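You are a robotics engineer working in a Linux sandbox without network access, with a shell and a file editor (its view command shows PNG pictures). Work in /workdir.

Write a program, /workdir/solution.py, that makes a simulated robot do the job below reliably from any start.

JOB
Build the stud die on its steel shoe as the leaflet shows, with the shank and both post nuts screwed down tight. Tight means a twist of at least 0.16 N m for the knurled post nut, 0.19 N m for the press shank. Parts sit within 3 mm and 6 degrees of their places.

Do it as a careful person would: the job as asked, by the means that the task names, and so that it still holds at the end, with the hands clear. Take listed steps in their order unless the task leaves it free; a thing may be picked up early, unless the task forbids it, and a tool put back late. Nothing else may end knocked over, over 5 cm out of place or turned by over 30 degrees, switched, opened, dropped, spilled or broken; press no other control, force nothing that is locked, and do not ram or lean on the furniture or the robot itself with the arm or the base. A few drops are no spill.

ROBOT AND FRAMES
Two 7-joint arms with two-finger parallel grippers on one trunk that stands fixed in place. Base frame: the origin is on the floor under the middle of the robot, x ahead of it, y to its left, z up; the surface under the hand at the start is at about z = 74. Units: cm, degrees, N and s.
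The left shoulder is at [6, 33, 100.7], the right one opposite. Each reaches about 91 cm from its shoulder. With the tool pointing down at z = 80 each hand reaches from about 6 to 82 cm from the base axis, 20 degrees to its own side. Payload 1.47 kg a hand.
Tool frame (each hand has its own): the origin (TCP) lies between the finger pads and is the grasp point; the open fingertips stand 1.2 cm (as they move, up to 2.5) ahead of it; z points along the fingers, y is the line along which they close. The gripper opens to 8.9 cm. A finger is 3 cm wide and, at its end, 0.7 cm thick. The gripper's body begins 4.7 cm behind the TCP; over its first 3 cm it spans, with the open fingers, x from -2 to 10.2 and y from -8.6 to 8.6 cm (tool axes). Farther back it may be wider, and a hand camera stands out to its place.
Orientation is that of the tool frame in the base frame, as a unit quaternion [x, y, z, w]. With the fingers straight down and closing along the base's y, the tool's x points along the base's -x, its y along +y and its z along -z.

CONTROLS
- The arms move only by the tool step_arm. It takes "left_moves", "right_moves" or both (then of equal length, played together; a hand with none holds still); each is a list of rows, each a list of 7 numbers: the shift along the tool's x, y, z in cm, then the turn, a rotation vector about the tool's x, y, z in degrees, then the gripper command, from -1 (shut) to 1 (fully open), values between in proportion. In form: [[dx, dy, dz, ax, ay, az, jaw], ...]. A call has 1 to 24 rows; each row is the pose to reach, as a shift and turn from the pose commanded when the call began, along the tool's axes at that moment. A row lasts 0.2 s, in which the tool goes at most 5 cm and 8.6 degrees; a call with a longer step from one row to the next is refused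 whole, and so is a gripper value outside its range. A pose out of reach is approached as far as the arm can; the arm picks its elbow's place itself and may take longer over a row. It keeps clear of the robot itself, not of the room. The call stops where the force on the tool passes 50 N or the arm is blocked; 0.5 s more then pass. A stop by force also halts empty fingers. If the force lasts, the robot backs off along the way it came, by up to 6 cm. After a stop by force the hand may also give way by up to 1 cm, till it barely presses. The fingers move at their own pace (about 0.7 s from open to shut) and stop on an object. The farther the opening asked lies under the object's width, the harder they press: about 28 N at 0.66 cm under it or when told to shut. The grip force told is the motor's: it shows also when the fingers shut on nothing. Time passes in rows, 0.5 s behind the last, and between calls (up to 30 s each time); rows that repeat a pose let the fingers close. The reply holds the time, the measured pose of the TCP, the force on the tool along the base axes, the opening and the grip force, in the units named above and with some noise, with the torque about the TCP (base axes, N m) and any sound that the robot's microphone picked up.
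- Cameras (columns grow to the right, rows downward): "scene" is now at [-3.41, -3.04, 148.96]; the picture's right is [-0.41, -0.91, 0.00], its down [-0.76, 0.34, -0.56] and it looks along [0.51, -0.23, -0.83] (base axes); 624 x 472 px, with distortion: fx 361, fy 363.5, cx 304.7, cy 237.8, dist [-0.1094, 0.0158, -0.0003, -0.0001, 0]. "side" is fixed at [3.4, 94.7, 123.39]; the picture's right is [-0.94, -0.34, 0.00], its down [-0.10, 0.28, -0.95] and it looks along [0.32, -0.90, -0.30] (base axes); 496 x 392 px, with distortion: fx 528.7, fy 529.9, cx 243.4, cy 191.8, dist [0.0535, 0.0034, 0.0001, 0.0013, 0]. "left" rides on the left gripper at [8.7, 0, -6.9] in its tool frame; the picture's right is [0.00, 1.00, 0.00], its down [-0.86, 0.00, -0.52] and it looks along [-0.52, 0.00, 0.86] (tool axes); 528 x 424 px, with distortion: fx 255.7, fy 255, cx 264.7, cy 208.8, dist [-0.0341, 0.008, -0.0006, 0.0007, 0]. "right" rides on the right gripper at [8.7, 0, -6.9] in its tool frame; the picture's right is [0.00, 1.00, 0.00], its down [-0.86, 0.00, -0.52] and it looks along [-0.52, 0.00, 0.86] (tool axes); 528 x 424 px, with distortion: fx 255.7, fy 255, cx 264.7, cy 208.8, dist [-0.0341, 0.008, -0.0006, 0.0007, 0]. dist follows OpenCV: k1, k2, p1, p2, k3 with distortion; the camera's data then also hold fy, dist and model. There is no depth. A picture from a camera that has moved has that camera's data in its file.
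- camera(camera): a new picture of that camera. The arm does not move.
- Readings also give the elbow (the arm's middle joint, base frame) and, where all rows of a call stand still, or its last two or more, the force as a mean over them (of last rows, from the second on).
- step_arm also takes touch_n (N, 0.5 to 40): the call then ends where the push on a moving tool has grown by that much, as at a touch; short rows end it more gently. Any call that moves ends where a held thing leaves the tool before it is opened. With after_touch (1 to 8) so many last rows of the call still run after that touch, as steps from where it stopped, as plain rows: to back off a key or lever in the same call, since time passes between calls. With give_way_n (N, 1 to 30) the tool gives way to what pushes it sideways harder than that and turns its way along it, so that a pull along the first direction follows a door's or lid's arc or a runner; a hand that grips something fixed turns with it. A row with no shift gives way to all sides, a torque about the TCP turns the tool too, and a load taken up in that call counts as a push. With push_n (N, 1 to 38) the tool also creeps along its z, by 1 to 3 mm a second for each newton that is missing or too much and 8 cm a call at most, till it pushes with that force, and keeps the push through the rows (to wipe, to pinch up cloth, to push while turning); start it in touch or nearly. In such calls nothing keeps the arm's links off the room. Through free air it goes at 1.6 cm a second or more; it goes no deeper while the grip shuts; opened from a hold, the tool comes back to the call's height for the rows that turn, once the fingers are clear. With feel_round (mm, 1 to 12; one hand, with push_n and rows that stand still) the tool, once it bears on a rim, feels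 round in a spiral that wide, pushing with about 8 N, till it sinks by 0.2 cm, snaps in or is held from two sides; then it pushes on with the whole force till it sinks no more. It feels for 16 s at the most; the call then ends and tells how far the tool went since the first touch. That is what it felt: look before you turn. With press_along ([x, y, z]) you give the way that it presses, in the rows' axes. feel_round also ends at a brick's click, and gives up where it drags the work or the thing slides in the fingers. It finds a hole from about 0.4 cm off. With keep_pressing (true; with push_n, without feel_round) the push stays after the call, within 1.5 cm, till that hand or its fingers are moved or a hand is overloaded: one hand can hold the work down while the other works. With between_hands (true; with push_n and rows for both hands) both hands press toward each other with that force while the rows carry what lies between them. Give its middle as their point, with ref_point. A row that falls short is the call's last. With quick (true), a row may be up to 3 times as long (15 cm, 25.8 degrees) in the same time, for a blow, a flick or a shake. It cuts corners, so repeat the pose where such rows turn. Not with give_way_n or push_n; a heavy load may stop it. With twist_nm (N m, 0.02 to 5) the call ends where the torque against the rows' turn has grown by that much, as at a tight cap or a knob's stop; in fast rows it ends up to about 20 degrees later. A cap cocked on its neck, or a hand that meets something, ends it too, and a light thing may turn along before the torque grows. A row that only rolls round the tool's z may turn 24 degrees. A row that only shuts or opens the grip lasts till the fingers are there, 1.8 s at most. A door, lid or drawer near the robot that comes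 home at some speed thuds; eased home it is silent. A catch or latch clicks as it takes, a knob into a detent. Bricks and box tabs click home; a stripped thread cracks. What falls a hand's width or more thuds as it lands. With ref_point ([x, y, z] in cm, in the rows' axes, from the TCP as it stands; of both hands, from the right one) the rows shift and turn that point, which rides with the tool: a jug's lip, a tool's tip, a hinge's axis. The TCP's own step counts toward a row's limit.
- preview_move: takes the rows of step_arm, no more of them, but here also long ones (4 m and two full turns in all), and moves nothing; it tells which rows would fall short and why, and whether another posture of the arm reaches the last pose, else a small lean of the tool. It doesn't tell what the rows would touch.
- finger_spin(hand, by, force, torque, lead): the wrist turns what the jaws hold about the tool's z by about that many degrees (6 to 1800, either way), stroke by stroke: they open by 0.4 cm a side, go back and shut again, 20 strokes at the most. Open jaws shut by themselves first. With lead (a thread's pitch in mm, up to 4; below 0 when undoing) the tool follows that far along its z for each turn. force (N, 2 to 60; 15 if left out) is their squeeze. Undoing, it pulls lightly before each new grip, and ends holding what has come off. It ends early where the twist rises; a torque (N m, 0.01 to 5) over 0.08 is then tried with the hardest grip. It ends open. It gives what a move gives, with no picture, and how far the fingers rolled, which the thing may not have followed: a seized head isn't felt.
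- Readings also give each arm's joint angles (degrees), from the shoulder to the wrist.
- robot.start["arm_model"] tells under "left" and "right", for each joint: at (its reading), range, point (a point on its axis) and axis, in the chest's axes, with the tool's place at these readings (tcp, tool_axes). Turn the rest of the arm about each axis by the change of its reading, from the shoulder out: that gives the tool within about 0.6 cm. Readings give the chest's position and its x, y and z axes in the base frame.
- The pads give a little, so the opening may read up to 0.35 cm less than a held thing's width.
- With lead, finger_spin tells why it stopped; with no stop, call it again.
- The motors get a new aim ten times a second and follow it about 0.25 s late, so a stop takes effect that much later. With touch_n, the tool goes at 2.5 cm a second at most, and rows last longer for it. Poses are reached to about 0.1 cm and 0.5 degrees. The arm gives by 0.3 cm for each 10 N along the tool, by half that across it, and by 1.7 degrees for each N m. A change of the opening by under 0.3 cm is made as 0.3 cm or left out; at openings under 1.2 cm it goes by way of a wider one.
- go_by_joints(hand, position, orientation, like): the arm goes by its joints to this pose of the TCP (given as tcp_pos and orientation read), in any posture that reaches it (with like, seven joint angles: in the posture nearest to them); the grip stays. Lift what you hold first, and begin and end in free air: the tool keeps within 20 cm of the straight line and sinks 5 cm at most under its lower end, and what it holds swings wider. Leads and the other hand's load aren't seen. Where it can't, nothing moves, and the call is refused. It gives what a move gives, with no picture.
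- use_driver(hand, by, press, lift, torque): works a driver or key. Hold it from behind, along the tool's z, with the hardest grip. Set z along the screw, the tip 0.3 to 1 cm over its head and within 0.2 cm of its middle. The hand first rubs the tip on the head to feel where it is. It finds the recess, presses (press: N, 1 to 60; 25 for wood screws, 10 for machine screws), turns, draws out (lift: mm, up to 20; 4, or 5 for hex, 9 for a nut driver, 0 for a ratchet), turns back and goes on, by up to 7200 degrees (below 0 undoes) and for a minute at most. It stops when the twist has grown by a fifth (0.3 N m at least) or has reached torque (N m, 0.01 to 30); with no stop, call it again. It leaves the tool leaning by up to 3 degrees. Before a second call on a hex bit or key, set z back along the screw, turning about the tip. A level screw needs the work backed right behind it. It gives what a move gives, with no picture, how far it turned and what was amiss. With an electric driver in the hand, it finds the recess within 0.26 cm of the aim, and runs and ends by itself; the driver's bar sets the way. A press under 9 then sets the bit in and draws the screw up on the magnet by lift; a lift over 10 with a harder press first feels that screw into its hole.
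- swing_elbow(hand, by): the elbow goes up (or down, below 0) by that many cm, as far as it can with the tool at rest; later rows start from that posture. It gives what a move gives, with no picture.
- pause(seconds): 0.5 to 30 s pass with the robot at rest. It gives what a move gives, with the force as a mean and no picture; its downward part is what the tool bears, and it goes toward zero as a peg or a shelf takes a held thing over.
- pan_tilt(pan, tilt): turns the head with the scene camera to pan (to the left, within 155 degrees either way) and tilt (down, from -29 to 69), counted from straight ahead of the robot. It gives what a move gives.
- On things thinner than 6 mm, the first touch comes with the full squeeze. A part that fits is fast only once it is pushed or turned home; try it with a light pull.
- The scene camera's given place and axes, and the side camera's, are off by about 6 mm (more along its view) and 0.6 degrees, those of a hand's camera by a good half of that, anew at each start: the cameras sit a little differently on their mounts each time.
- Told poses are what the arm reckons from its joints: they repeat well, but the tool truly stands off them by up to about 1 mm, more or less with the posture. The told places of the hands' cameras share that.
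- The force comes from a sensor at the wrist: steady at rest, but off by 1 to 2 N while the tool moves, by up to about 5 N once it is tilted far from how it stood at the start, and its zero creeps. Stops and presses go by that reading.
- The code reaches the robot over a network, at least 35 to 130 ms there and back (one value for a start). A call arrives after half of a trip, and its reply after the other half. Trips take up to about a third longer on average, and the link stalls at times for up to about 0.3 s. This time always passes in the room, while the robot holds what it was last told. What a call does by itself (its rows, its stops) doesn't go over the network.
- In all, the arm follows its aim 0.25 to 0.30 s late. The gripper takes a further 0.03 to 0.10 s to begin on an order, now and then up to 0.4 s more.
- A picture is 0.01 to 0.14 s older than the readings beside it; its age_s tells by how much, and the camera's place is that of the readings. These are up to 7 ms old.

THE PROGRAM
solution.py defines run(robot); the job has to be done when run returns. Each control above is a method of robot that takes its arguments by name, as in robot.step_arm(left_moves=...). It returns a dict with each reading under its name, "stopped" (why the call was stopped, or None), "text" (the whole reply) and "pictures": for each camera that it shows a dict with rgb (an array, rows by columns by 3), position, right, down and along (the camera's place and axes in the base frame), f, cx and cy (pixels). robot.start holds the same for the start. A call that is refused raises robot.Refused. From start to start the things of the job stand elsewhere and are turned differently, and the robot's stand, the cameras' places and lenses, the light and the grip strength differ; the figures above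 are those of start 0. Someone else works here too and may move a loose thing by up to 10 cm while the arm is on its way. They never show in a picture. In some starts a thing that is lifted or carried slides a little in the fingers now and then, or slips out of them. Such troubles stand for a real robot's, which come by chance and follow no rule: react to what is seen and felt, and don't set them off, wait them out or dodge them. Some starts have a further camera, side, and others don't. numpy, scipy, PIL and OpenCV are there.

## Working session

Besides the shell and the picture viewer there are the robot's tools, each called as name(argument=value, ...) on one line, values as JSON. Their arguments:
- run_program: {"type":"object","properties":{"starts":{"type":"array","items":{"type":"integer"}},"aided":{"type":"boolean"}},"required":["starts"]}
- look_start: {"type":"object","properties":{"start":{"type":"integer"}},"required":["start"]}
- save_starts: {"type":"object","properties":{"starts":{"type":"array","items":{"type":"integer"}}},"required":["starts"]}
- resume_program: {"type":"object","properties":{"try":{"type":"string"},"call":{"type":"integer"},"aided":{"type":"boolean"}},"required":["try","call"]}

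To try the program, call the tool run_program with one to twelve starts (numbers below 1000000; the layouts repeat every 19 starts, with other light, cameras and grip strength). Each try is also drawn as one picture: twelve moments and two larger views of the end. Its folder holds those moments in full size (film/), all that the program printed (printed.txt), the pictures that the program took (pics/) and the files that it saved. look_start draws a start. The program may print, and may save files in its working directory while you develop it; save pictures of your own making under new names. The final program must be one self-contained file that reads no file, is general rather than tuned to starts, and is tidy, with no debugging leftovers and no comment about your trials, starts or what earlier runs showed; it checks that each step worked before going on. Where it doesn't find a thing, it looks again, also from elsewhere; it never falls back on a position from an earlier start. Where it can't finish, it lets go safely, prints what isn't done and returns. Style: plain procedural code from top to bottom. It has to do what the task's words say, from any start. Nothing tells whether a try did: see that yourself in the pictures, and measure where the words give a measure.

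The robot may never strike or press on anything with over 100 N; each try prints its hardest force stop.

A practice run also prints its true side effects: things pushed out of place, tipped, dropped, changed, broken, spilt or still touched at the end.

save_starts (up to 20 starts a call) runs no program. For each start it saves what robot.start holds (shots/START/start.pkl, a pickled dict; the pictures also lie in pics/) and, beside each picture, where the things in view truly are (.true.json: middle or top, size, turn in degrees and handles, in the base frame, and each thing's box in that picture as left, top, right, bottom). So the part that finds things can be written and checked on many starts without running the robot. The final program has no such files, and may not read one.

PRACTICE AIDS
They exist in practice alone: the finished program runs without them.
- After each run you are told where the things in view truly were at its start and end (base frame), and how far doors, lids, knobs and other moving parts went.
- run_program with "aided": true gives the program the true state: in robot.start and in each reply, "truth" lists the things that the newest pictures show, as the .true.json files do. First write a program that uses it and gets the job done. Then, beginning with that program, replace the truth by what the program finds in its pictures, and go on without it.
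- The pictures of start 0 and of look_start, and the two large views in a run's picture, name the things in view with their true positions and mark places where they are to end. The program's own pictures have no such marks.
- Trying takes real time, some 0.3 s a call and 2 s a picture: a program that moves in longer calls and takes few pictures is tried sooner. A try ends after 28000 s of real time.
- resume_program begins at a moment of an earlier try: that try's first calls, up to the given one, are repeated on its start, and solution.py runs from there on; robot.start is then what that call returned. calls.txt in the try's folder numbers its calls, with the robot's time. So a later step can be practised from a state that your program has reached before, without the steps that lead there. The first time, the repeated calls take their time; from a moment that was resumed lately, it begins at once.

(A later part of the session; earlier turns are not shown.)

```bash
cd /workdir && cat src/d_survey.py
```

```text
# ------------------------------------------------------- the room and its map

WORK_AREA = (26, 54)
MAP_CELL = 0.2
MAP_SIZE = (550, 800)
MARGINS = ((1.6, 0.0), (1.0, 0.3), (0.6, 0.8), (0.2, 2.5))


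def map_cells(job, points):
    """The (column, row) of points in the height map."""
    cells = np.round((np.asarray(points)[..., :2] - job.corner) / MAP_CELL).astype(np.int32)
    return np.clip(cells, 0, np.array(MAP_SIZE, np.int32) - 1)


def paint(job, heights, thing, length, width, top):
    """Raises the map to top over a rectangle round a thing, or over a disc if width is None."""
    if width is None:
        border = ring(0, 0, 0, length / 2)[:, :2]
    else:
        border = np.array([[1, 1], [1, -1], [-1, -1], [-1, 1]]) * [length / 2, width / 2]
    mask = np.zeros(heights.shape, np.uint8)
    cv2.fillConvexPoly(mask, map_cells(job, [own_point(thing, x, y, 0) for x, y in border]), 1)
    heights[mask > 0] = np.maximum(heights[mask > 0], top)


def paint_things(job, heights, without=None):
    paint(job, heights, job.shoe, 24.8, 11.2, TABLE + 2.5)
    paint(job, heights, job.rack, 17.5, 8.0, TABLE + RACK.height)
    for part in job.parts + [seat.part for seat in job.seats if seat.part]:
        if part is not without:
            shape = shape_of(part)
            top = part.position[2] + (shape.width if part.lying else shape.height)
            paint(job, heights, part, shape.length, None if shape.round else shape.width, top)
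            if part.kind == "punch plate":
                paint(job, heights, part, 1.0, None, part.position[2] + STUD_TOP)
    return heights


def chart_room(job, views):
    """Maps the table's edges, the wall, the leaflet and whatever else is not part of the job."""
    wood = evidence(views, TABLE, job.corner, MAP_SIZE, MAP_CELL, "wood")[..., 2]
    x, y = np.meshgrid(*(job.corner[axis] + MAP_CELL * np.arange(MAP_SIZE[axis]) for axis in (0, 1)))
    bare = cv2.erode((wood > 0.7).astype(np.uint8), np.ones((11, 11))) > 0
    front, side = np.percentile(x[bare], 0.2) - 1.0, np.percentile(y[bare], 0.2) - 1.0
    known = cv2.dilate(paint_things(job, np.zeros(wood.shape, np.float32)), np.ones((15, 15))) > 0
    other = cv2.morphologyEx(((wood < 0.3) & ~known).astype(np.uint8), cv2.MORPH_OPEN, np.ones((5, 5))) > 0
    job.ground = np.where(other & (x > front + 2.0), TABLE + 5.0, TABLE).astype(np.float32)
    job.ground[y < side - 1.0] = TABLE + 100.0
    job.tabletop = (x > front + 4.0) & (y > side + 4.0)
    if job.leaflet:
        offsets = np.dstack([x, y]) - job.leaflet.position[:2]
        along, behind = offsets @ heading(job.leaflet.yaw)[:2], offsets @ heading(job.leaflet.yaw + 90)[:2]
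        under = (np.abs(along) < 21.3) & (behind > 0) & (behind < 24)
        job.ground[under] = TABLE + np.minimum(0.8 + 1.8 * behind[under], 27.0)


def obstacles(job, without=None):
    """Height maps of all that is in the way, one for each margin, widened by it."""
    heights = paint_things(job, job.ground.copy(), without)
    kernels = [cv2.getStructuringElement(cv2.MORPH_ELLIPSE, (2 * round(margin / MAP_CELL) + 1,) * 2) for margin, _ in MARGINS]
    return [cv2.dilate(heights, kernel) for kernel in kernels]


def gripper_points(opening):
    """Points all over the gripper, its camera and the wrist, in the tool frame."""
    boxes = finger_boxes(opening) + [((-2.1, 2.75), (-5.6, 5.6), (-8.7, -4.42)), ((-3.3, 3.3), (-5.6, 5.6), (-12.0, -8.7)),
                                     ((-5.6, -2.1), (-2.2, 2.2), (-11.0, -7.5)), ((7.4, 11.1), (-2.2, 2.2), (-10.0, -6.1)),
                                     ((3.3, 11.1), (-2.2, 2.2), (-12.0, -9.7))]
    return np.vstack([box_points(*box, 0.5) for box in boxes] + [box_points((-5, 5), (-5, 5), (-32, -12), 1.5)])


def crowding(job, maps, points, position, axes):
    """What it costs to have the tool's points at this pose: 0 with room to spare, infinite where they hit."""
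    world = points @ axes.T + position
    column, row = map_cells(job, world).T
    low = world[world[:, 2] < TABLE + POST_TOP + 0.08]
    radius = np.where(low[:, 2] > TABLE + POST_TOP - 1.05, 0.5, 0.8)
    gap = min(np.min(np.linalg.norm(low[:, :2] - own_point(job.shoe, along, 0, 0)[:2], axis=1) - radius, initial=9.0)
              for along in (8.8, -8.8))
    for heights, (margin, cost) in zip(maps, MARGINS):
        if gap > margin and (world[:, 2] > heights[row, column] + 0.08).all():
            return cost + 3.0 * max(1.2 - gap, 0.0)
    return np.inf


# -------------------------------------------------------------- the survey

def look_down(job, hand, spot, z=HIGH):
    """A picture of the table round a spot, from above everything that stands on it."""
    position, yaw = within_reach(hand, at_height(spot, z) - 6.0 * heading(bearing(hand, spot)), 0, 20)
    with_room_to_move(job, hand, position, lambda: glide(job, hand, position, yaw, 20))
    return look(job, hand)


def park(job, hand):
    """Takes an empty hand up and out of the other one's way."""
    rise(job, hand, HIGH)
    rest = np.array([30.0, job.shoe.position[1] - 33.0 if hand == "right" else 52.0, HIGH + 3])
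    with_room_to_move(job, hand, rest, lambda: glide(job, hand, rest, bearing(hand, rest) - 180.0, 0))
    if abs(job.reading[hand + "_joint angles"][2]) > 45:
        unfold(job, hand, rest, 0)


def call_on(job, hand):
    """Makes this the working hand."""
    if job.working != hand:
        park(job, job.working)
        job.working = hand


def find_shoe(job):
    for hand in HANDS:
        position, turn, tilt = stance(job, hand)
        follow(job, hand, straight_line(hand, (position, turn, tilt), (at_height(position, 114.0), turn, tilt), 4.5))
    unfold(job, "left", (30.0, 52.0, 112.0), 0)
    unfold(job, "right", (44.0, -20.0, 112.0), 20)
    for spot in ((52, -18), (40, -18), (66, -18), (52, -38), (52, 8)):
        shoe = search([look_down(job, "right", spot, 112.0)], SHOE, spot, (28, 36), yaws=np.arange(0, 180, 2.5))[0]
        if shoe.score > 0.58:
            return shoe
    raise Trouble("the shoe was not found")


def calibrate(job, hand):
    """Finds how the camera sits on the gripper, from its fingers and from the shoe seen all round."""
    def model(numbers, view):
        pockets = placed(POCKETS, numbers[6:9], turned([numbers[9], numbers[10], 0]) @ turned([0, 0, numbers[11]]))
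        return np.vstack([pockets, placed(FINGER_EDGES, view.position, view.axes)]), numbers[:6]

    call_on(job, hand)
    spread = [0.25, 0.25, 0.35, 0.3, 0.3, 0.3, 0.5, 0.5, 0.1, 0.2, 0.2, 1.0]
    for turns, needed in (((135, 45, -45, -135), 0.75), ((-110, -20, 70, 145), 0.65), ((120, 30, -60, -145), 0.55)):
        glide(job, hand, *within_reach(hand, at_height(job.shoe.position, HIGH), turns[0], 0), 0)
        views = []
        for turn, z in zip(turns, (TABLE + 20, TABLE + 26) * 2):
            glide(job, hand, *within_reach(hand, at_height(job.shoe.position, z), turn, 0), 0)
            views.append(look(job, hand))
        fits = [fit_edges(views, model, [0, 0, depth, 0, 0, 0, *job.shoe.position, 0, 0, job.shoe.yaw], spread,
                          (16, 11, 7, 5, 3, 2, 1.5), -1, True) for depth in (-0.5, 0.0, 0.5)]
        numbers, support = max(fits, key=lambda fit: fit[1])
        print("cal", hand, np.round(numbers, 2), round(support, 2))  # DEV
        if support > needed:
            job.mount[hand][:] = numbers[:6]
            job.shoe_for[hand] = Record(position=at_height(numbers[6:8], TABLE), yaw=numbers[11])
            return
    raise Trouble("the %s camera could not be calibrated" % hand)


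def sweep(job, hand, shift=(0, 0)):
    """Pictures of this hand's side of the table."""
    call_on(job, hand)
    job.opening[hand] = OPEN
    rise(job, hand, HIGH)
    return [look_down(job, hand, job.shoe.position[:2] + (x + shift[0], -MIRROR[hand] * (y + shift[1])))
            for x, y in ((-8, 10), (10, 10), (12, 36), (-8, 36))]


def blank_leaflet(job, views):
    """Leaves the leaflet, with its drawings of the parts, out of the views."""
    if job.leaflet:
        sheet = np.array([own_point(job.leaflet, along, 0.5 * up, TABLE + 0.866 * up)
                          for along in np.linspace(-21.2, 21.2, 15) for up in np.linspace(0, 30, 11)])
        for view in views:
            blank_out(view, sheet)


def missing(job, kind):
    """How many parts of a kind are neither fitted nor known to be anywhere."""
    return sum(seat.kind == kind and not seat.part for seat in job.seats) - sum(part.kind == kind for part in job.parts)


def survey(job, views):
    """Finds the leaflet, the rack and the parts as they are laid out, each where it scores best and nothing else is."""
    job.corner, job.middle = job.shoe.position[:2] - (55, 75), job.shoe.position + [3, 0, 0]
    leaflet = search(views, LEAFLET, job.shoe.position + [17, 0, 0], (14, 24))[0]
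    job.leaflet = leaflet if leaflet.score > 0.6 else None
    blank_leaflet(job, views)
    job.rack = search(views, RACK, job.middle, WORK_AREA)[0]
    taken = [(job.shoe, 25.5, 12.0), (job.rack, 18.0, 8.5)]
    for kind in SHAPES:
        shape = LYING[kind] if kind == "shank" else SHAPES[kind]
        area = (job.rack.position, 8, TABLE + 0.3) if kind in RACKED else (job.middle, WORK_AREA, TABLE)
        scores = []  # DEV
        for found in search(views, shape, *area, count=60):
            blocked = any(covers(*place, found.position) for place in taken if place[0] is not job.rack or kind not in RACKED)
            if not blocked: scores.append(int(100 * found.score))  # DEV
            if missing(job, kind) and found.score > 0.45 and not blocked:
                job.parts.append(loose(kind, found, kind == "shank"))
                taken.append((found, shape.length + 1.5, shape.width + 1.5))
        print(kind.split()[-1], scores[:sum(p.kind == kind for p in job.parts) + 1], end=" ")  # DEV
    print()  # DEV
    job.first_views, job.first_parts = views, list(job.parts)
    chart_room(job, views)


def score_at(views, part):
    """How well views show a part where it is taken to be."""
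    return search(views, shape_of(part), part.position, 0.4, part.position[2], [part.yaw])[0].score


def merit(job, part):
    """A find's score, less where the first survey showed the same and it was no such part, and for each letdown there."""
    def count_among(others):
        return sum(other.kind == part.kind and other.lying == part.lying and
                   np.linalg.norm(other.position - part.position) < 1.0 for other in others)

    before = 0.0 if count_among(job.first_parts) else max(score_at(job.first_views, part), 0.0)
    return part.score - 0.5 * before - 0.2 * count_among(job.unseen)


def find_stray(job, views, kind):
    """Searches the table, the rack and the die for a part that was moved or has fallen, and lists the likeliest find."""
    heights, strays = paint_things(job, np.full(MAP_SIZE[::-1], TABLE, np.float32)), []
    rack, shoe = job.rack.position, job.shoe.position
    for centre, span, top, floor in ((job.middle, WORK_AREA, 0, 0), (rack, 9, 1.8, 1.8), (rack, 8, 1.8, 0.3), (shoe, 13, 2.5, 2.5),
                                     (shoe, 6, 2.5, 1.3), (shoe, 11, 10.8, 10.8), (shoe, 7, 12.8, 12.8)):
        for lying in (False, True) if kind in LYING and top == floor else (False,):
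            for found in search(views, LYING[kind] if lying else SHAPES[kind], centre, span, TABLE + floor, count=40):
                column, row = map_cells(job, found.position)
                if found.score > 0.38 and abs(heights[row, column] - TABLE - top) < 0.2:
                    strays.append(loose(kind, found, lying, stray=True))
    print("  strays", kind, [(p.lying, np.round(p.position, 1).tolist(), p.yaw, round(p.score, 2), round(merit(job, p), 2)) for p in sorted(strays, key=lambda p: -merit(job, p))[:4]])  # DEV
    job.parts += sorted(strays, key=lambda part: merit(job, part))[-1:]


def survey_again(job, attempt):
    """Looks whether the parts are still where they were, and searches for those that are not."""
    shift = ((0, 0), (4, -8), (-4, 8))[attempt % 3]
    views = [view for hand in sorted(HANDS, key=lambda hand: hand != job.working) for view in sweep(job, hand, shift)]
    blank_leaflet(job, views)
    print("  again", [(p.kind.split()[-1], int(100 * p.score), int(100 * score_at(views, p))) for p in job.parts])  # DEV
    job.parts = [part for part in job.parts if score_at(views, part) > max(part.score - 0.15, 0.38)]
    for kind in SHAPES:
        for _ in range(missing(job, kind)):
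            find_stray(job, views, kind)
```

```bash
cd /workdir && sed -n 1,420p src/e_handle.py
```

```text
# ---------------------------------------------------------------- planning

HOVER = 7.0
TILTS = (0, 10, 20, 30)
ODD_TILTS = (-30, -15, 45)
STANDING_UP_TILT = 50
THREAD_PITCH = 0.15
THREAD_LENGTH = 0.92
TIGHT = 0.3


def toppled(part):
    """How far a part's axis is from upright."""
    return 90.0 - LYING[part.kind].slope if part.lying else 0.0


def foot_of(part):
    """The middle of the face that a part stands on, or would stand on."""
    if not part.lying:
        return part.position
    shape = SHAPES[part.kind]
    raised = shape.width / 2 - 0.77 * shape.height * np.cos(np.radians(toppled(part)))
    return part.position + raised * UP - shape.height / 2 * heading(part.yaw)


def grip_on(part, tilt, shift=0.0, sense=1):
    """How a tool with this tilt takes a part, with the pads' middle shifted along the tool's yaw.

    A lying part has its top toward the yaw (sense 1) or away from it (-1). In the result, offset is
    the part's foot in the tool frame, and lean is the tool's tilt at which the part is upright.
    """
    shape, axes = SHAPES[part.kind], tool_axes(0, tilt)
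    corner = 1.6 * abs(np.sin(np.radians(tilt)))
    if part.lying:
        below = min(foot_of(part)[2] - part.position[2] - 0.2, 1.0)
        tips = np.array([sense * max(0.55 * shape.height, shape.height - 1.9) + shift, 0, corner - below])
    else:
        tips = np.array([shift, 0, max(shape.height - shape.depth, 0.2 + corner)])
    return Record(part=part, tilt=tilt, shift=shift, sense=sense, lean=tilt - sense * toppled(part), twist=0.0,
                  offset=np.array([0, 0, fingertip(shape.width)]) - axes.T @ tips)


def best_yaw(job, maps, hand, foot, offset, tilt, yaws, opening, headroom):
    """The cheapest (cost, yaw) at which the hand can have a part's foot here and headroom above."""
    points, best = gripper_points(opening), (np.inf, 0.0)
    for yaw in yaws:
        axes = tool_axes(yaw, tilt)
        position = foot - axes @ offset
        turn = abs(wrist_turn(hand, position, yaw))
        if turn < 150 and all(reaches(hand, position + lift * UP, yaw, tilt) for lift in (0, headroom)):
            best = min(best, (crowding(job, maps, points, position, axes) + 0.6 * (turn / 150) ** 2, float(yaw)))
    return best


def yaws_for(shape, yaw):
    return np.arange(0, 360, 10.0) if shape.round else (yaw, yaw + 180.0)


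def ways_with(job, part, grips):
    """The untried ways of picking a part up with any of these grips, by either hand, cheapest first."""
    maps, shape, ways = obstacles(job, part), SHAPES[part.kind], []
    for hand in HANDS:
        for grip in grips:
            yaws = (part.yaw + 90 * (1 - grip.sense),) if part.lying else yaws_for(shape, part.yaw)
            yaws = [yaw for yaw in yaws if not any(tilt == grip.tilt and abs(wrap(yaw - tried)) < 35 for tilt, tried in part.tries)]
            for gap, squeeze_cost in ((1.3, 0.0), (0.7, 1.0)):
                cost, yaw = best_yaw(job, maps, hand, foot_of(part), grip.offset, grip.tilt, yaws, shape.width + gap, HOVER)
                cost += squeeze_cost + 0.08 * abs(grip.tilt) + abs(grip.shift) + 0.6 * (hand == "left")
                if cost < np.inf:
                    ways.append(Record(cost=cost, hand=hand, yaw=yaw, gap=gap, grip=grip))
    return sorted(ways, key=lambda way: way.cost)


def ways_to_take(job, part):
    """The ways of picking a part up as it stands or lies; awkward grips are tried where it is hemmed in."""
    senses = (1, -1) if part.lying else (1,)
    ways = ways_with(job, part, [grip_on(part, tilt, 0.0, sense) for tilt in TILTS for sense in senses])
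    if not ways or ways[0].cost > 3.0:
        shifts = (0.0, 0.9, -0.9) if SHAPES[part.kind].round else (0.0, 1.5, -1.5, 3.0, -3.0)
        ways = ways_with(job, part, [grip_on(part, tilt, shift, sense)
                                     for tilt in TILTS + ODD_TILTS for shift in shifts for sense in senses])
    return ways


def base_of(job, seat, hand):
    """The thing that a seat belongs to, as this hand reckons its place."""
    if seat.base in SHAPES:
        return next(other.part for other in job.seats if other.kind == seat.base)
    return job.shoe_for[hand]


def lowest_foot(seat, grip):
    """How low the part's foot can be taken before the fingers, or the palm on a post, would touch."""
    shape, axes = SHAPES[seat.kind], tool_axes(0, grip.lean)
    tcp_above_foot = -(axes @ grip.offset)[2]
    tips_above_foot = tcp_above_foot + axes[2, 2] * fingertip(shape.width) - 1.6 * abs(axes[2, 0])
    floor = TABLE + {"punch": 10.8, "headed dowel": 12.8}.get(seat.kind, 2.5)
    lowest = max(seat.foot, floor + 0.12 - tips_above_foot)
    return max(lowest, TABLE + POST_TOP - 4.15 - tcp_above_foot) if seat.base == "posts" else lowest


def way_to_seat(job, seat, hand, grip):
    """The cheapest (cost, yaw) for putting a part that is held like this on its seat."""
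    shape, base = SHAPES[seat.kind], base_of(job, seat, hand)
    steepest = 0 if seat.kind in SCREWED else 20 if shape.round else 30
    if not 0 <= grip.lean <= steepest or shape.round and grip.shift:
        return np.inf, 0.0
    foot = own_point(base, seat.along, seat.across, lowest_foot(seat, grip))
    return best_yaw(job, obstacles(job, grip.part), hand, foot, grip.offset, grip.lean, yaws_for(shape, base.yaw),
                    shape.width + 0.7, seat.mouth + 2.0 - foot[2])


def free_spots(job, part, near):
    """Places on the table with room round them, the best first."""
    clear = (obstacles(job, part)[-1] < TABLE + 0.1).astype(np.uint8)
    room = cv2.distanceTransform(clear, cv2.DIST_L2, 5) * MAP_CELL - shape_of(part).length / 2
    rows, columns = (10 * index for index in np.nonzero(((room > 2.5) & job.tabletop)[::10, ::10]))
    spots = np.column_stack([job.corner + MAP_CELL * np.column_stack([columns, rows]), np.full(len(rows), TABLE)])
    costs = np.linalg.norm(spots - at_height(near, TABLE), axis=1) - 5 * np.minimum(room[rows, columns], 6.0)
    return [spot for spot in spots[np.argsort(costs)] if 30 < distance(spot, SHOULDER["right"]) < 63]


def way_to_table(job, hand, grip, lying):
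    """Where a part that is held like this can be stood, or laid, so that the right hand can go on with it.

    Gives the part as it would be there and the tool's yaw and tilt, or None.
    """
    part, shape = grip.part, SHAPES[grip.part.kind]
    maps, opening = obstacles(job, part), shape.width + 1.3
    for spot in free_spots(job, part, (part.position + job.shoe.position) / 2)[:200]:
        for turn in (0, 30, -30, 60, -60, 90, -90, 120, -120):
            yaw = bearing(hand, spot) - 180.0 - turn
            put = loose(part.kind, Record(position=spot, yaw=yaw + 90 * (1 - grip.sense), score=0.5), lying, stray=True)
            tilt, later = grip.lean + grip.sense * toppled(put), grip_on(put, STANDING_UP_TILT * lying)
            if (best_yaw(job, maps, hand, foot_of(put), grip.offset, tilt, [yaw], opening, HOVER)[0] < 0.5 and
                    best_yaw(job, maps, "right", foot_of(put), later.offset, later.tilt,
                             [put.yaw] if lying else yaws_for(shape, yaw), opening, HOVER)[0] < 0.5):
                put.read = part.read
                return put, yaw, tilt
    return None


# ---------------------------------------------------------------- handling

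def load_points(job, hand):
    """Points on the gripper and on what it holds, in the tool frame."""
    points, grip = gripper_points(max(opening_of(job, hand), job.opening[hand])), job.held
    if grip is None:
        return points
    shape = SHAPES[grip.part.kind]
    load = box_points((-shape.length / 2, shape.length / 2), (-shape.width / 2, shape.width / 2), (-1.0, shape.height), 0.8)
    return np.vstack([points, load @ tool_axes(0, grip.lean) + grip.offset])


def path_over(job, hand, position, yaw, tilt):
    """Poses that take the tool over everything in the way, no higher than is needed."""
    maps = [np.maximum(obstacles(job)[0], TABLE + 4.8)]
    points = load_points(job, hand)
    start, goal = stance(job, hand), (np.array(position, float), wrist_turn(hand, position, yaw), tilt)
    for z in [*np.arange(min(start[0][2], goal[0][2]) + 0.5, HIGH + 3, 1.5), HIGH + 3]:
        above = [(within_reach(hand, at_height(place, max(z, place[2])), turn, lean)[0], turn, lean)
                 for place, turn, lean in (start, goal)]
        if all(crowding(job, maps, points, place - 0.4 * UP, axes) == 0 for place, axes in straight_line(hand, *above, 1.5)):
            break
    corners, poses = [start, *above, goal], []
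    for first, second in zip(corners, corners[1:]):
        if np.linalg.norm(second[0] - first[0]) > 0.01 or first[1:] != second[1:]:
            poses += poses[-1:] + straight_line(hand, first, second, 4.0)
    return poses or [job.aim[hand]]


def travel(job, hand, position, yaw, tilt):
    with_room_to_move(job, hand, position, lambda: pass_through(job, hand, path_over(job, hand, position, yaw, tilt)))


def feel_toward(job, hand, position, yaw, tilt, force, stride=0.2):
    """Moves the tool slowly to a position, or until something pushes against it; tells whether it did."""
    goal = np.array(position, float), wrist_turn(hand, position, yaw), tilt
    poses = straight_line(hand, stance(job, hand), goal, stride)
    return follow(job, hand, poses + poses[-1:], touch_n=force)


def set_jaws(job, hand, opening):
    job.opening[hand] = opening
    follow(job, hand, [job.aim[hand]] * 3)


def lift(job, hand, by):
    position, axes = job.aim[hand]
    glide(job, hand, position + by * UP, *attitude(axes), 2.0)


def holds(job, hand, kind):
    return -0.45 < opening_of(job, hand) - SHAPES[kind].width < 0.25


def check_held(job, hand):
    if not holds(job, hand, job.held.part.kind):
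        raise Trouble("the %s is not in the fingers as it was taken" % job.held.part.kind)


def measure(views, thing, edges, spread, reaches=(3, 2, 1.5)):
    """Refines a standing thing's place and yaw by its edges; gives the share of them that is seen."""
    def model(numbers, view):
        return placed(edges, at_height(numbers, thing.position[2]), turned([0, 0, numbers[2]])), None

    numbers, support = fit_edges(views, model, [*thing.position[:2], thing.yaw], [spread, spread, 6 * spread], reaches)
    if support > 0.35:
        thing.position, thing.yaw = at_height(numbers, thing.position[2]), numbers[2]
    return support


def sight(view, part, span):
    """Looks for a part within span of where it should be; gives the find with its score."""
    shape = shape_of(part)
    yaws = (0.0,) if shape.round else part.yaw + np.arange(-12, 12.1, 1.5)
    found = search([view], shape, part.position, span, part.position[2], yaws, 0.06)[0]
    found.support = 1.0 if part.lying else measure([view], found, shape.edges, 0.1)
    return found


def face_shade(view, centre, first, second):
    """How much darker than its rim the middle of a round end face is; first and second lie in the face."""
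    shades = []
    for radii in ((0.1, 0.2, 0.3), (0.75, 0.85, 0.95)):
        circle = np.vstack([ring(0, 0, 0, radius, 24) for radius in radii])
        pixels = project(view, centre + circle[:, :1] * first + circle[:, 1:2] * second)
        shades.append(np.median(cv2.remap(view.layers, pixels[None].astype(np.float32), None, cv2.INTER_LINEAR)[..., :3].mean(2)))
    return shades[1] - shades[0]


def read_ends(job, part):
    """Looks at one end of a lying part and turns its yaw so that it points from its foot to its top."""
    ways = ways_to_take(job, part)
    if not ways:
        raise let_down(job, part, "cannot be reached")
    way = min(ways, key=lambda way: way.cost + 0.1 * way.grip.tilt)
    view = approach(job, way, 3.5)
    part.yaw += 90 * (1 - way.grip.sense)
    shade = face_shade(view, foot_of(part), heading(part.yaw + 90), UP)
    view.tag = "end", Record(**vars(part))  # DEV
    print("  end shade", round(shade, 2))  # DEV
    part.yaw, part.read = part.yaw + 180.0 * (shade < 0.3), True


def strike_off(job, part):
    job.parts = [other for other in job.parts if other is not part]


def let_down(job, part, message):
    """Strikes off a part that could not be had where it was taken to be, and gives the trouble that this is."""
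    strike_off(job, part)
    job.unseen.append(part)
    return Trouble("the %s %s" % (part.kind, message))


def approach(job, way, height):
    """Brings the open fingers to a height over their grip, and corrects the part's place by a picture."""
    hand, grip, part = way.hand, way.grip, way.grip.part
    call_on(job, hand)
    job.opening[hand] = SHAPES[part.kind].width + way.gap
    travel(job, hand, foot_of(part) - tool_axes(way.yaw, grip.tilt) @ grip.offset + height * UP, way.yaw, grip.tilt)
    view = look(job, hand)
    found = sight(view, part, 1.6 if shape_of(part).round else 3.0)
    print("  sight", part.kind, hand, grip.tilt, grip.shift, round(way.yaw), round(way.cost, 1), round(found.score, 2), round(found.support, 2), np.round(found.position - part.position, 2)[:2], round(found.yaw - part.yaw, 1))  # DEV
    view.tag = "sight", Record(**vars(part)), found  # DEV
    if found.score < min(0.45, 0.6 * part.score) or distance(found.position, part.position) > 0.9:
        raise let_down(job, part, "is not where it was")
    if not shape_of(part).round:
        way.yaw += found.yaw - part.yaw
    part.position, part.yaw = found.position, found.yaw
    return view


def close_on(job, way):
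    """Looks at a part from close by and grips it."""
    hand, grip, part = way.hand, way.grip, way.grip.part
    part.tries.append((grip.tilt, way.yaw))
    approach(job, way, HOVER)
    axes, opening = tool_axes(way.yaw, grip.tilt), job.opening[hand]
    position = foot_of(part) - axes @ grip.offset
    glide(job, hand, position + 4.5 * UP, way.yaw, grip.tilt, 2.5)
    if feel_toward(job, hand, position, way.yaw, grip.tilt, 4.0, 0.45) and tcp(job, hand)[2] > position[2] + 0.25:
        raise Trouble("the fingers met something beside the %s" % part.kind)
    print("  down", np.round(axes.T @ (tcp(job, hand) - position), 2), job.reading["stopped"])  # DEV
    grip.offset, grip.yaw = axes.T @ (foot_of(part) - tcp(job, hand)) * [1, 0, 1], way.yaw
    set_jaws(job, hand, 0.0)
    print("  grip", opening_of(job, hand), np.round(grip.offset, 2), job.reading[hand + "_ft_force"], job.reading[hand + "_joint angles"])  # DEV
    if not holds(job, hand, part.kind):
        set_jaws(job, hand, max(opening, opening_of(job, hand) + 0.5))
        raise let_down(job, part, "was not gripped")
    job.held = grip
    strike_off(job, part)


def take(job, way):
    """Grips a part and lifts it, unless it is stuck."""
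    close_on(job, way)
    if feel_toward(job, way.hand, job.aim[way.hand][0] + 3.0 * UP, way.yaw, way.grip.tilt, 20.0, 0.5):
        let_go(job, way.hand)
        raise Trouble("the %s does not come up" % way.grip.part.kind)
    check_held(job, way.hand)


def measure_held(job, view):
    """Corrects the grip by how the held part is seen to sit in the fingers; it may have slid down or swung in them."""
    grip = job.held
    shape, level = SHAPES[grip.part.kind], tool_axes(0, grip.lean).T

    def model(numbers, _):
        foot = view.position + view.axes @ (grip.offset + level @ numbers[:3])
        return placed(np.vstack([shape.edges, shape.foot]), foot, view.axes @ level @ turned([0, *numbers[3:]])), None

    fits = []
    for slide in (0.0, 0.3, 0.55, 0.8):
        spread = ([0.05, 0.03, 0.15] if slide else [0.12, 0.03, 0.03]) + ([1.5, 1e-3] if shape.round else [0.3, 0.3])
        numbers, support = fit_edges([view], model, [0, 0, -slide, 0, 0], spread, (4, 3, 2, 1.5))
        fits.append((support - 0.17 * bool(slide), numbers))
    support, numbers = max(fits, key=lambda fit: fit[0])
    print("  held", np.round(numbers[:3], 2), np.round(numbers[3:], 2), [round(f[0], 2) for f in fits])  # DEV
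    view.tag = "held", grip.part.kind, model(numbers, 0)[0], model(np.zeros(5), 0)[0]  # DEV
    if support > (0.3 if numbers[2] < -0.2 else 0.4):
        grip.offset, grip.twist = grip.offset + level @ numbers[:3], numbers[4]
        if abs(numbers[3]) > 2.5:
            grip.lean -= numbers[3]
            if grip.part.kind in SCREWED:
                raise Trouble("the %s sits askew in the fingers" % grip.part.kind)


def let_go(job, hand, gap=0.7):
    set_jaws(job, hand, SHAPES[job.held.part.kind].width + gap)
    job.held = None


def put_on_table(job, hand, put, yaw, tilt):
    """Stands or lays the held part on a free spot."""
    grip = job.held
    position = foot_of(put) - tool_axes(yaw, tilt) @ grip.offset
    travel(job, hand, position + 2.5 * UP, yaw, tilt)
    touched = feel_toward(job, hand, position - 0.6 * UP, yaw, tilt, 2.5)
    print("  stood", touched, np.round(tcp(job, hand) - position, 2))  # DEV
    let_go(job, hand, 1.3)
    job.parts.append(put)
    lift(job, hand, HOVER)


def force_on(job, hand):
    """The force on the tool at rest."""
    follow(job, hand, [job.aim[hand]] * 3, touch_n=40)
    return np.array(job.reading[hand + "_mean force"])


def ease_in(job, hand, home, lowest, yaw):
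    """Lowers the held part, yielding to the chamfers that it meets; gives how far over home it got.

    home is the tool's position with the part at home, and lowest how far over that the tool has to stay.
    """
    lean, unloaded, height = job.held.lean, force_on(job, hand), np.inf
    for force in (3.0, 5.0, 6.0, 7.0, 8.0, 8.0, 8.0):
        feel_toward(job, hand, home + (lowest if lowest > 0 else -0.3) * UP, yaw, lean, force, 0.12 if height > 2.0 else 0.25)
        before, height = height, tcp(job, hand)[2] - home[2]
        if height < lowest + 0.15 or job.held.part.kind in SCREWED:
            print("  in", round(height, 2), np.round(tcp(job, hand) - home, 2)[:2])  # DEV
            break
        push = force_on(job, hand) - unloaded
        sideways = np.linalg.norm(push[:2])
        print("  lower", round(height, 2), np.round(tcp(job, hand) - home, 2)[:2], np.round(push, 1))  # DEV
        if before - height < 0.04 and sideways < 0.8:
            break
        if sideways > 0.4:
            home = home + at_height(0.07 * push / sideways, 0)
            follow(job, hand, [(at_height(home, job.aim[hand][0][2]), job.aim[hand][1])] * 2, touch_n=10)
    return height


def feel_home(job, hand, seat, base, yaw):
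    """Puts the held part into or onto its seat; where it stops short, it is measured anew and tried again nearby."""
    grip, foot, mouth = job.held, own_point(base, seat.along, seat.across, seat.foot), seat.mouth - seat.foot
    for attempt, (ahead, aside) in enumerate(((0, 0), (0, 0), (0.2, 0), (-0.2, 0), (0, 0.2), (0, -0.2), (0.4, 0), (-0.4, 0))):
        home = foot + ahead * heading(yaw) + aside * heading(yaw + 90) - tool_axes(yaw, grip.lean) @ grip.offset
        lowest = lowest_foot(seat, grip) - seat.foot
        glide(job, hand, home + (mouth + 0.9) * UP, yaw, grip.lean, 1.5)
        check_held(job, hand)
        height = ease_in(job, hand, home, lowest, yaw)
        if seat.kind in SCREWED or height < max(lowest + 0.3, 0.75 * bool(attempt)):
            return
        lift(job, hand, mouth + 2.0 - height)
        measure_held(job, look(job, hand))
    raise Trouble("the %s does not go home" % seat.kind)


def screw_down(job, hand, seat):
    """Turns the part that stands on its thread till it is tight, and keeps the fingers at their full depth on it."""
    shape, to_go = SHAPES[seat.kind], THREAD_LENGTH
    for angle in (360, 720, 720, 720, 720, 720):
        command(job, "finger_spin", hand=hand, by=angle, force=15, torque=TIGHT, lead=10 * THREAD_PITCH)
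        print("  spin", job.reading["stopped"], job.reading["fingers rolled"], tcp(job, hand), job.reading[hand + "_ft_force"])  # DEV
        job.held, job.opening[hand], job.aim[hand] = None, opening_of(job, hand), read_pose(job, hand)
        seat.fast = "rose to the torque" in str(job.reading["stopped"])
        if seat.fast:
            return
        to_go = max(to_go - THREAD_PITCH * job.reading["fingers rolled"] / 360, 0.0)
        position, axes = job.aim[hand]
        z = seat.foot + to_go + shape.height - shape.depth + fingertip(shape.width)
        if position[2] > z + 0.3:
            feel_toward(job, hand, at_height(position, z), attitude(axes)[0], 0, 4.0)
    raise Trouble("the %s did not get tight" % seat.kind)


def at_home(job, seat, hand):
    """A seat's part as this hand should see it once it is home."""
    base = base_of(job, seat, hand)
    return Record(kind=seat.kind, lying=False, position=own_point(base, seat.along, seat.across, seat.foot), yaw=base.yaw)


def check_seat(job, hand, seat):
    """Takes the open fingers up and off a part, and looks whether it is at its seat."""
    lift(job, hand, max(6.0, TABLE + POST_TOP + 3.0 - tcp(job, hand)[2] if seat.base == "posts" else 0))
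    part, view = at_home(job, seat, hand), look(job, hand)
    found = sight(view, part, 0.8)
```

```bash
cd /workdir && sed -n '421,$p' src/e_handle.py
```

```text
    view.tag = "check", Record(**vars(part)), found  # DEV
    print("  check", round(found.score, 2), round(found.support, 2), np.round((found.position - part.position) @ view.axes, 2)[:2], round(found.yaw - part.yaw, 1))  # DEV
    if found.score < 0.42 or not fill_seat(seat, part, found):
        raise Trouble("the %s is not seen at its seat" % seat.kind)


def fill_seat(seat, part, found):
    """Counts a seat as filled if what was found there is where its part belongs; tells whether it is."""
    is_round = SHAPES[seat.kind].round
    if seat.fast and np.linalg.norm(found.position - part.position) < 0.3 and (is_round or abs(found.yaw - part.yaw) < 2.0):
        if not is_round:
            part.position, part.yaw = at_height(found.position, seat.foot), found.yaw
        seat.part = part
    return seat.part is not None


def inspect_seat(job, seat):
    """Looks at a seat from three sides and tells whether a part is there; if it is not home, it is listed as loose."""
    hand, shape = job.working, SHAPES[seat.kind]
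    part, views, job.opening[hand] = at_home(job, seat, hand), [], OPEN
    for turn in (-110, 0, 110):
        above = at_height(part.position, max(TABLE + 19.0, seat.mouth + max(shape.height, 2.0) + 6.0))
        travel(job, hand, *within_reach(hand, above, turn, 0), 0)
        views.append(look(job, hand))
    yaws = (0.0,) if shape.round else part.yaw + np.arange(-20, 21, 2.0)
    found = max((search(views, shape, part.position, 0.6, z, yaws)[0] for z in np.arange(seat.foot, seat.mouth + 0.3, 0.25)),
                key=lambda found: found.score)
    numbers, support = fit_edges(views, lambda numbers, _: (placed(shape.edges, numbers[:3], turned([0, 0, numbers[3]])), None),
                                 [*found.position, found.yaw], [0.1, 0.1, 0.2, 1.0])
    print("  inspect", seat.kind, round(found.score, 2), round(support, 2), np.round(found.position - part.position, 2), np.round(numbers[:3] - part.position, 2), round(numbers[3] - part.yaw, 1))  # DEV
    if found.score < 0.5:
        return False
    found.position, found.yaw = numbers[:3], numbers[3]
    if not fill_seat(seat, part, found):
        job.parts.append(loose(seat.kind, found, perched=True))
    return True


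def fit_part(job, hand, seat, yaw):
    """Carries the held part to its seat, puts it home and looks whether it is there."""
    grip, base, shape = job.held, base_of(job, seat, hand), SHAPES[seat.kind]
    seat.visited, hover = True, own_point(base, seat.along, seat.across, seat.mouth + 2.0)
    travel(job, hand, hover - tool_axes(yaw, grip.lean) @ grip.offset, yaw, grip.lean)
    check_held(job, hand)
    view = look(job, hand)
    measure_held(job, view)
    if seat.base != "posts":
        load = box_points((-shape.length / 2, shape.length / 2), (-shape.width / 2, shape.width / 2), (0, shape.height), 30)
        blank_out(view, (load @ tool_axes(0, grip.lean) + grip.offset) @ view.axes.T + view.position)
        base = Record(position=base.position, yaw=base.yaw)
        support = measure([view], base, SHAPES[seat.base].edges if seat.base in SHAPES else POCKETS, 0.04)
        print("  base", np.round((base.position - base_of(job, seat, hand).position) @ view.axes, 2)[:2], round(base.yaw - base_of(job, seat, hand).yaw, 2), round(support, 2))  # DEV
    if not shape.round:
        yaw += wrap(2 * (base.yaw - yaw - grip.twist)) / 2
    feel_home(job, hand, seat, base, yaw)
    if seat.kind in SCREWED:
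        screw_down(job, hand, seat)
    else:
        let_go(job, hand)
    check_seat(job, hand, seat)


def best_direct_way(job, seat, ways):
    """Of the ways to take a part, the cheapest that also gets it to its seat: (cost, way, yaw at the seat)."""
    options, endings = [(np.inf, None, 0.0)], {}
    for way in ways:
        key = way.hand, way.grip.tilt, way.grip.shift
        if key not in endings and way.cost < min(option[0] for option in options):
            endings[key] = way_to_seat(job, seat, way.hand, way.grip)
            options.append((way.cost + endings[key][0], way, endings[key][1]))
    return min(options, key=lambda option: option[0])


def move_on_table(job, ways, lying):
    """Moves a part to a free spot by the first of these ways that allows it; tells whether one did."""
    for way in ways[:6]:
        place = way_to_table(job, way.hand, way.grip, lying)
        if place:
            take(job, way)
            put_on_table(job, way.hand, *place)
            return True
    return False


def advance(job, seat):
    """Makes one move toward filling a seat: a part goes home, or is put where it can be taken better."""
    parts = [part for part in job.parts if part.kind == seat.kind]
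    if not parts:
        raise Trouble("no %s was found" % seat.kind)
    part = max(parts, key=lambda part: (part.perched, part.stray))
    if part.perched and seat.kind in SCREWED:
        for way in ways_with(job, part, [grip_on(part, 0)])[:1]:
            close_on(job, way)
            screw_down(job, way.hand, seat)
            check_seat(job, way.hand, seat)
            return
    elif part.lying:
        if not part.read:
            read_ends(job, part)
        upright_ways = [way for way in ways_with(job, part, [grip_on(part, STANDING_UP_TILT)]) if way.cost < 6.0]
        if move_on_table(job, upright_ways, False) or move_on_table(job, ways_to_take(job, part), True):
            return
    else:
        choice = [part] if part.perched or part.stray else [other for other in parts if not other.lying]
        ways = sorted((way for other in choice for way in ways_to_take(job, other)), key=lambda way: way.cost)
        cost, way, yaw = best_direct_way(job, seat, ways)
        if cost < np.inf:
            take(job, way)
            fit_part(job, way.hand, seat, yaw)
            return
        if move_on_table(job, ways, False):
            return
    raise let_down(job, part, "cannot be reached")


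def free_hand(job):
    """Puts what the working hand still holds on the table, and takes the hand up; tells whether it held something."""
    hand, grip = job.working, job.held
    laden = grip is not None and opening_of(job, hand) > 0.6
    if laden:
        place = way_to_table(job, hand, grip, grip.part.lying) or (grip.part, grip.yaw, grip.tilt)
        put_on_table(job, hand, *place)
    job.held = None
    rise(job, hand, tcp(job, hand)[2] + 4.0)
    rise(job, hand, HIGH)
    return laden


def recover(job, seat, attempt):
    """Frees the hand after a trouble and finds out where the parts are now."""
    if not free_hand(job):
        job.parts = [part for part in job.parts if not part.perched]
        if not (seat.visited and inspect_seat(job, seat)):
            survey_again(job, attempt)


def fill(job, seat):
    """Fills a seat move by move; each trouble is followed by a recovery."""
    troubles, in_trouble = 0, False
    for _ in range(24):
        try:
            if in_trouble:
                recover(job, seat, troubles - 1)
            else:
                advance(job, seat)
            in_trouble = False
        except Trouble as trouble:
            print("%s; looking again" % trouble)
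            print("TROUBLE at call", len(job.robot.log) - 1, job.reading["time"], tcp(job, job.working), opening_of(job, job.working))  # DEV
            troubles, in_trouble = troubles + 1, True
        if seat.part:
            return
    raise Trouble("the %s could not be fitted" % seat.kind)


def build(job):
    job.shoe, views = find_shoe(job), []
    for hand in HANDS:
        calibrate(job, hand)
        views += sweep(job, hand)
    job.shoe = job.shoe_for["right"]
    survey(job, views)
    if "HOOK" in globals(): return HOOK(job)  # DEV
    for seat in job.seats:
        print(seat.kind, job.reading["time"], "call", len(job.robot.log) - 1)  # DEV
        fill(job, seat)
    park(job, job.working)


def run(robot):
    job = Record(robot=robot, reading=robot.start, working="right", held=None, seats=leaflet_steps(), parts=[], unseen=[],
                 shoe_for={}, opening={hand: OPEN for hand in HANDS}, mount={hand: np.zeros(6) for hand in HANDS},
                 wood={hand: np.log([0.7, 0.5, 0.3]) for hand in HANDS})
    job.aim = {hand: read_pose(job, hand) for hand in HANDS}
    globals()["JOB"] = job  # DEV
    np.set_printoptions(suppress=True, linewidth=200)  # DEV
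    try:
        build(job)
    except Trouble as trouble:
        print("Stopping: %s." % trouble)
        with suppress(Trouble):
            free_hand(job)
    undone = [seat.kind for seat in job.seats if not seat.part]
    print("Not fitted: %s." % ", ".join(undone) if undone else "The die is built, and the shank and both nuts are tight.")
```

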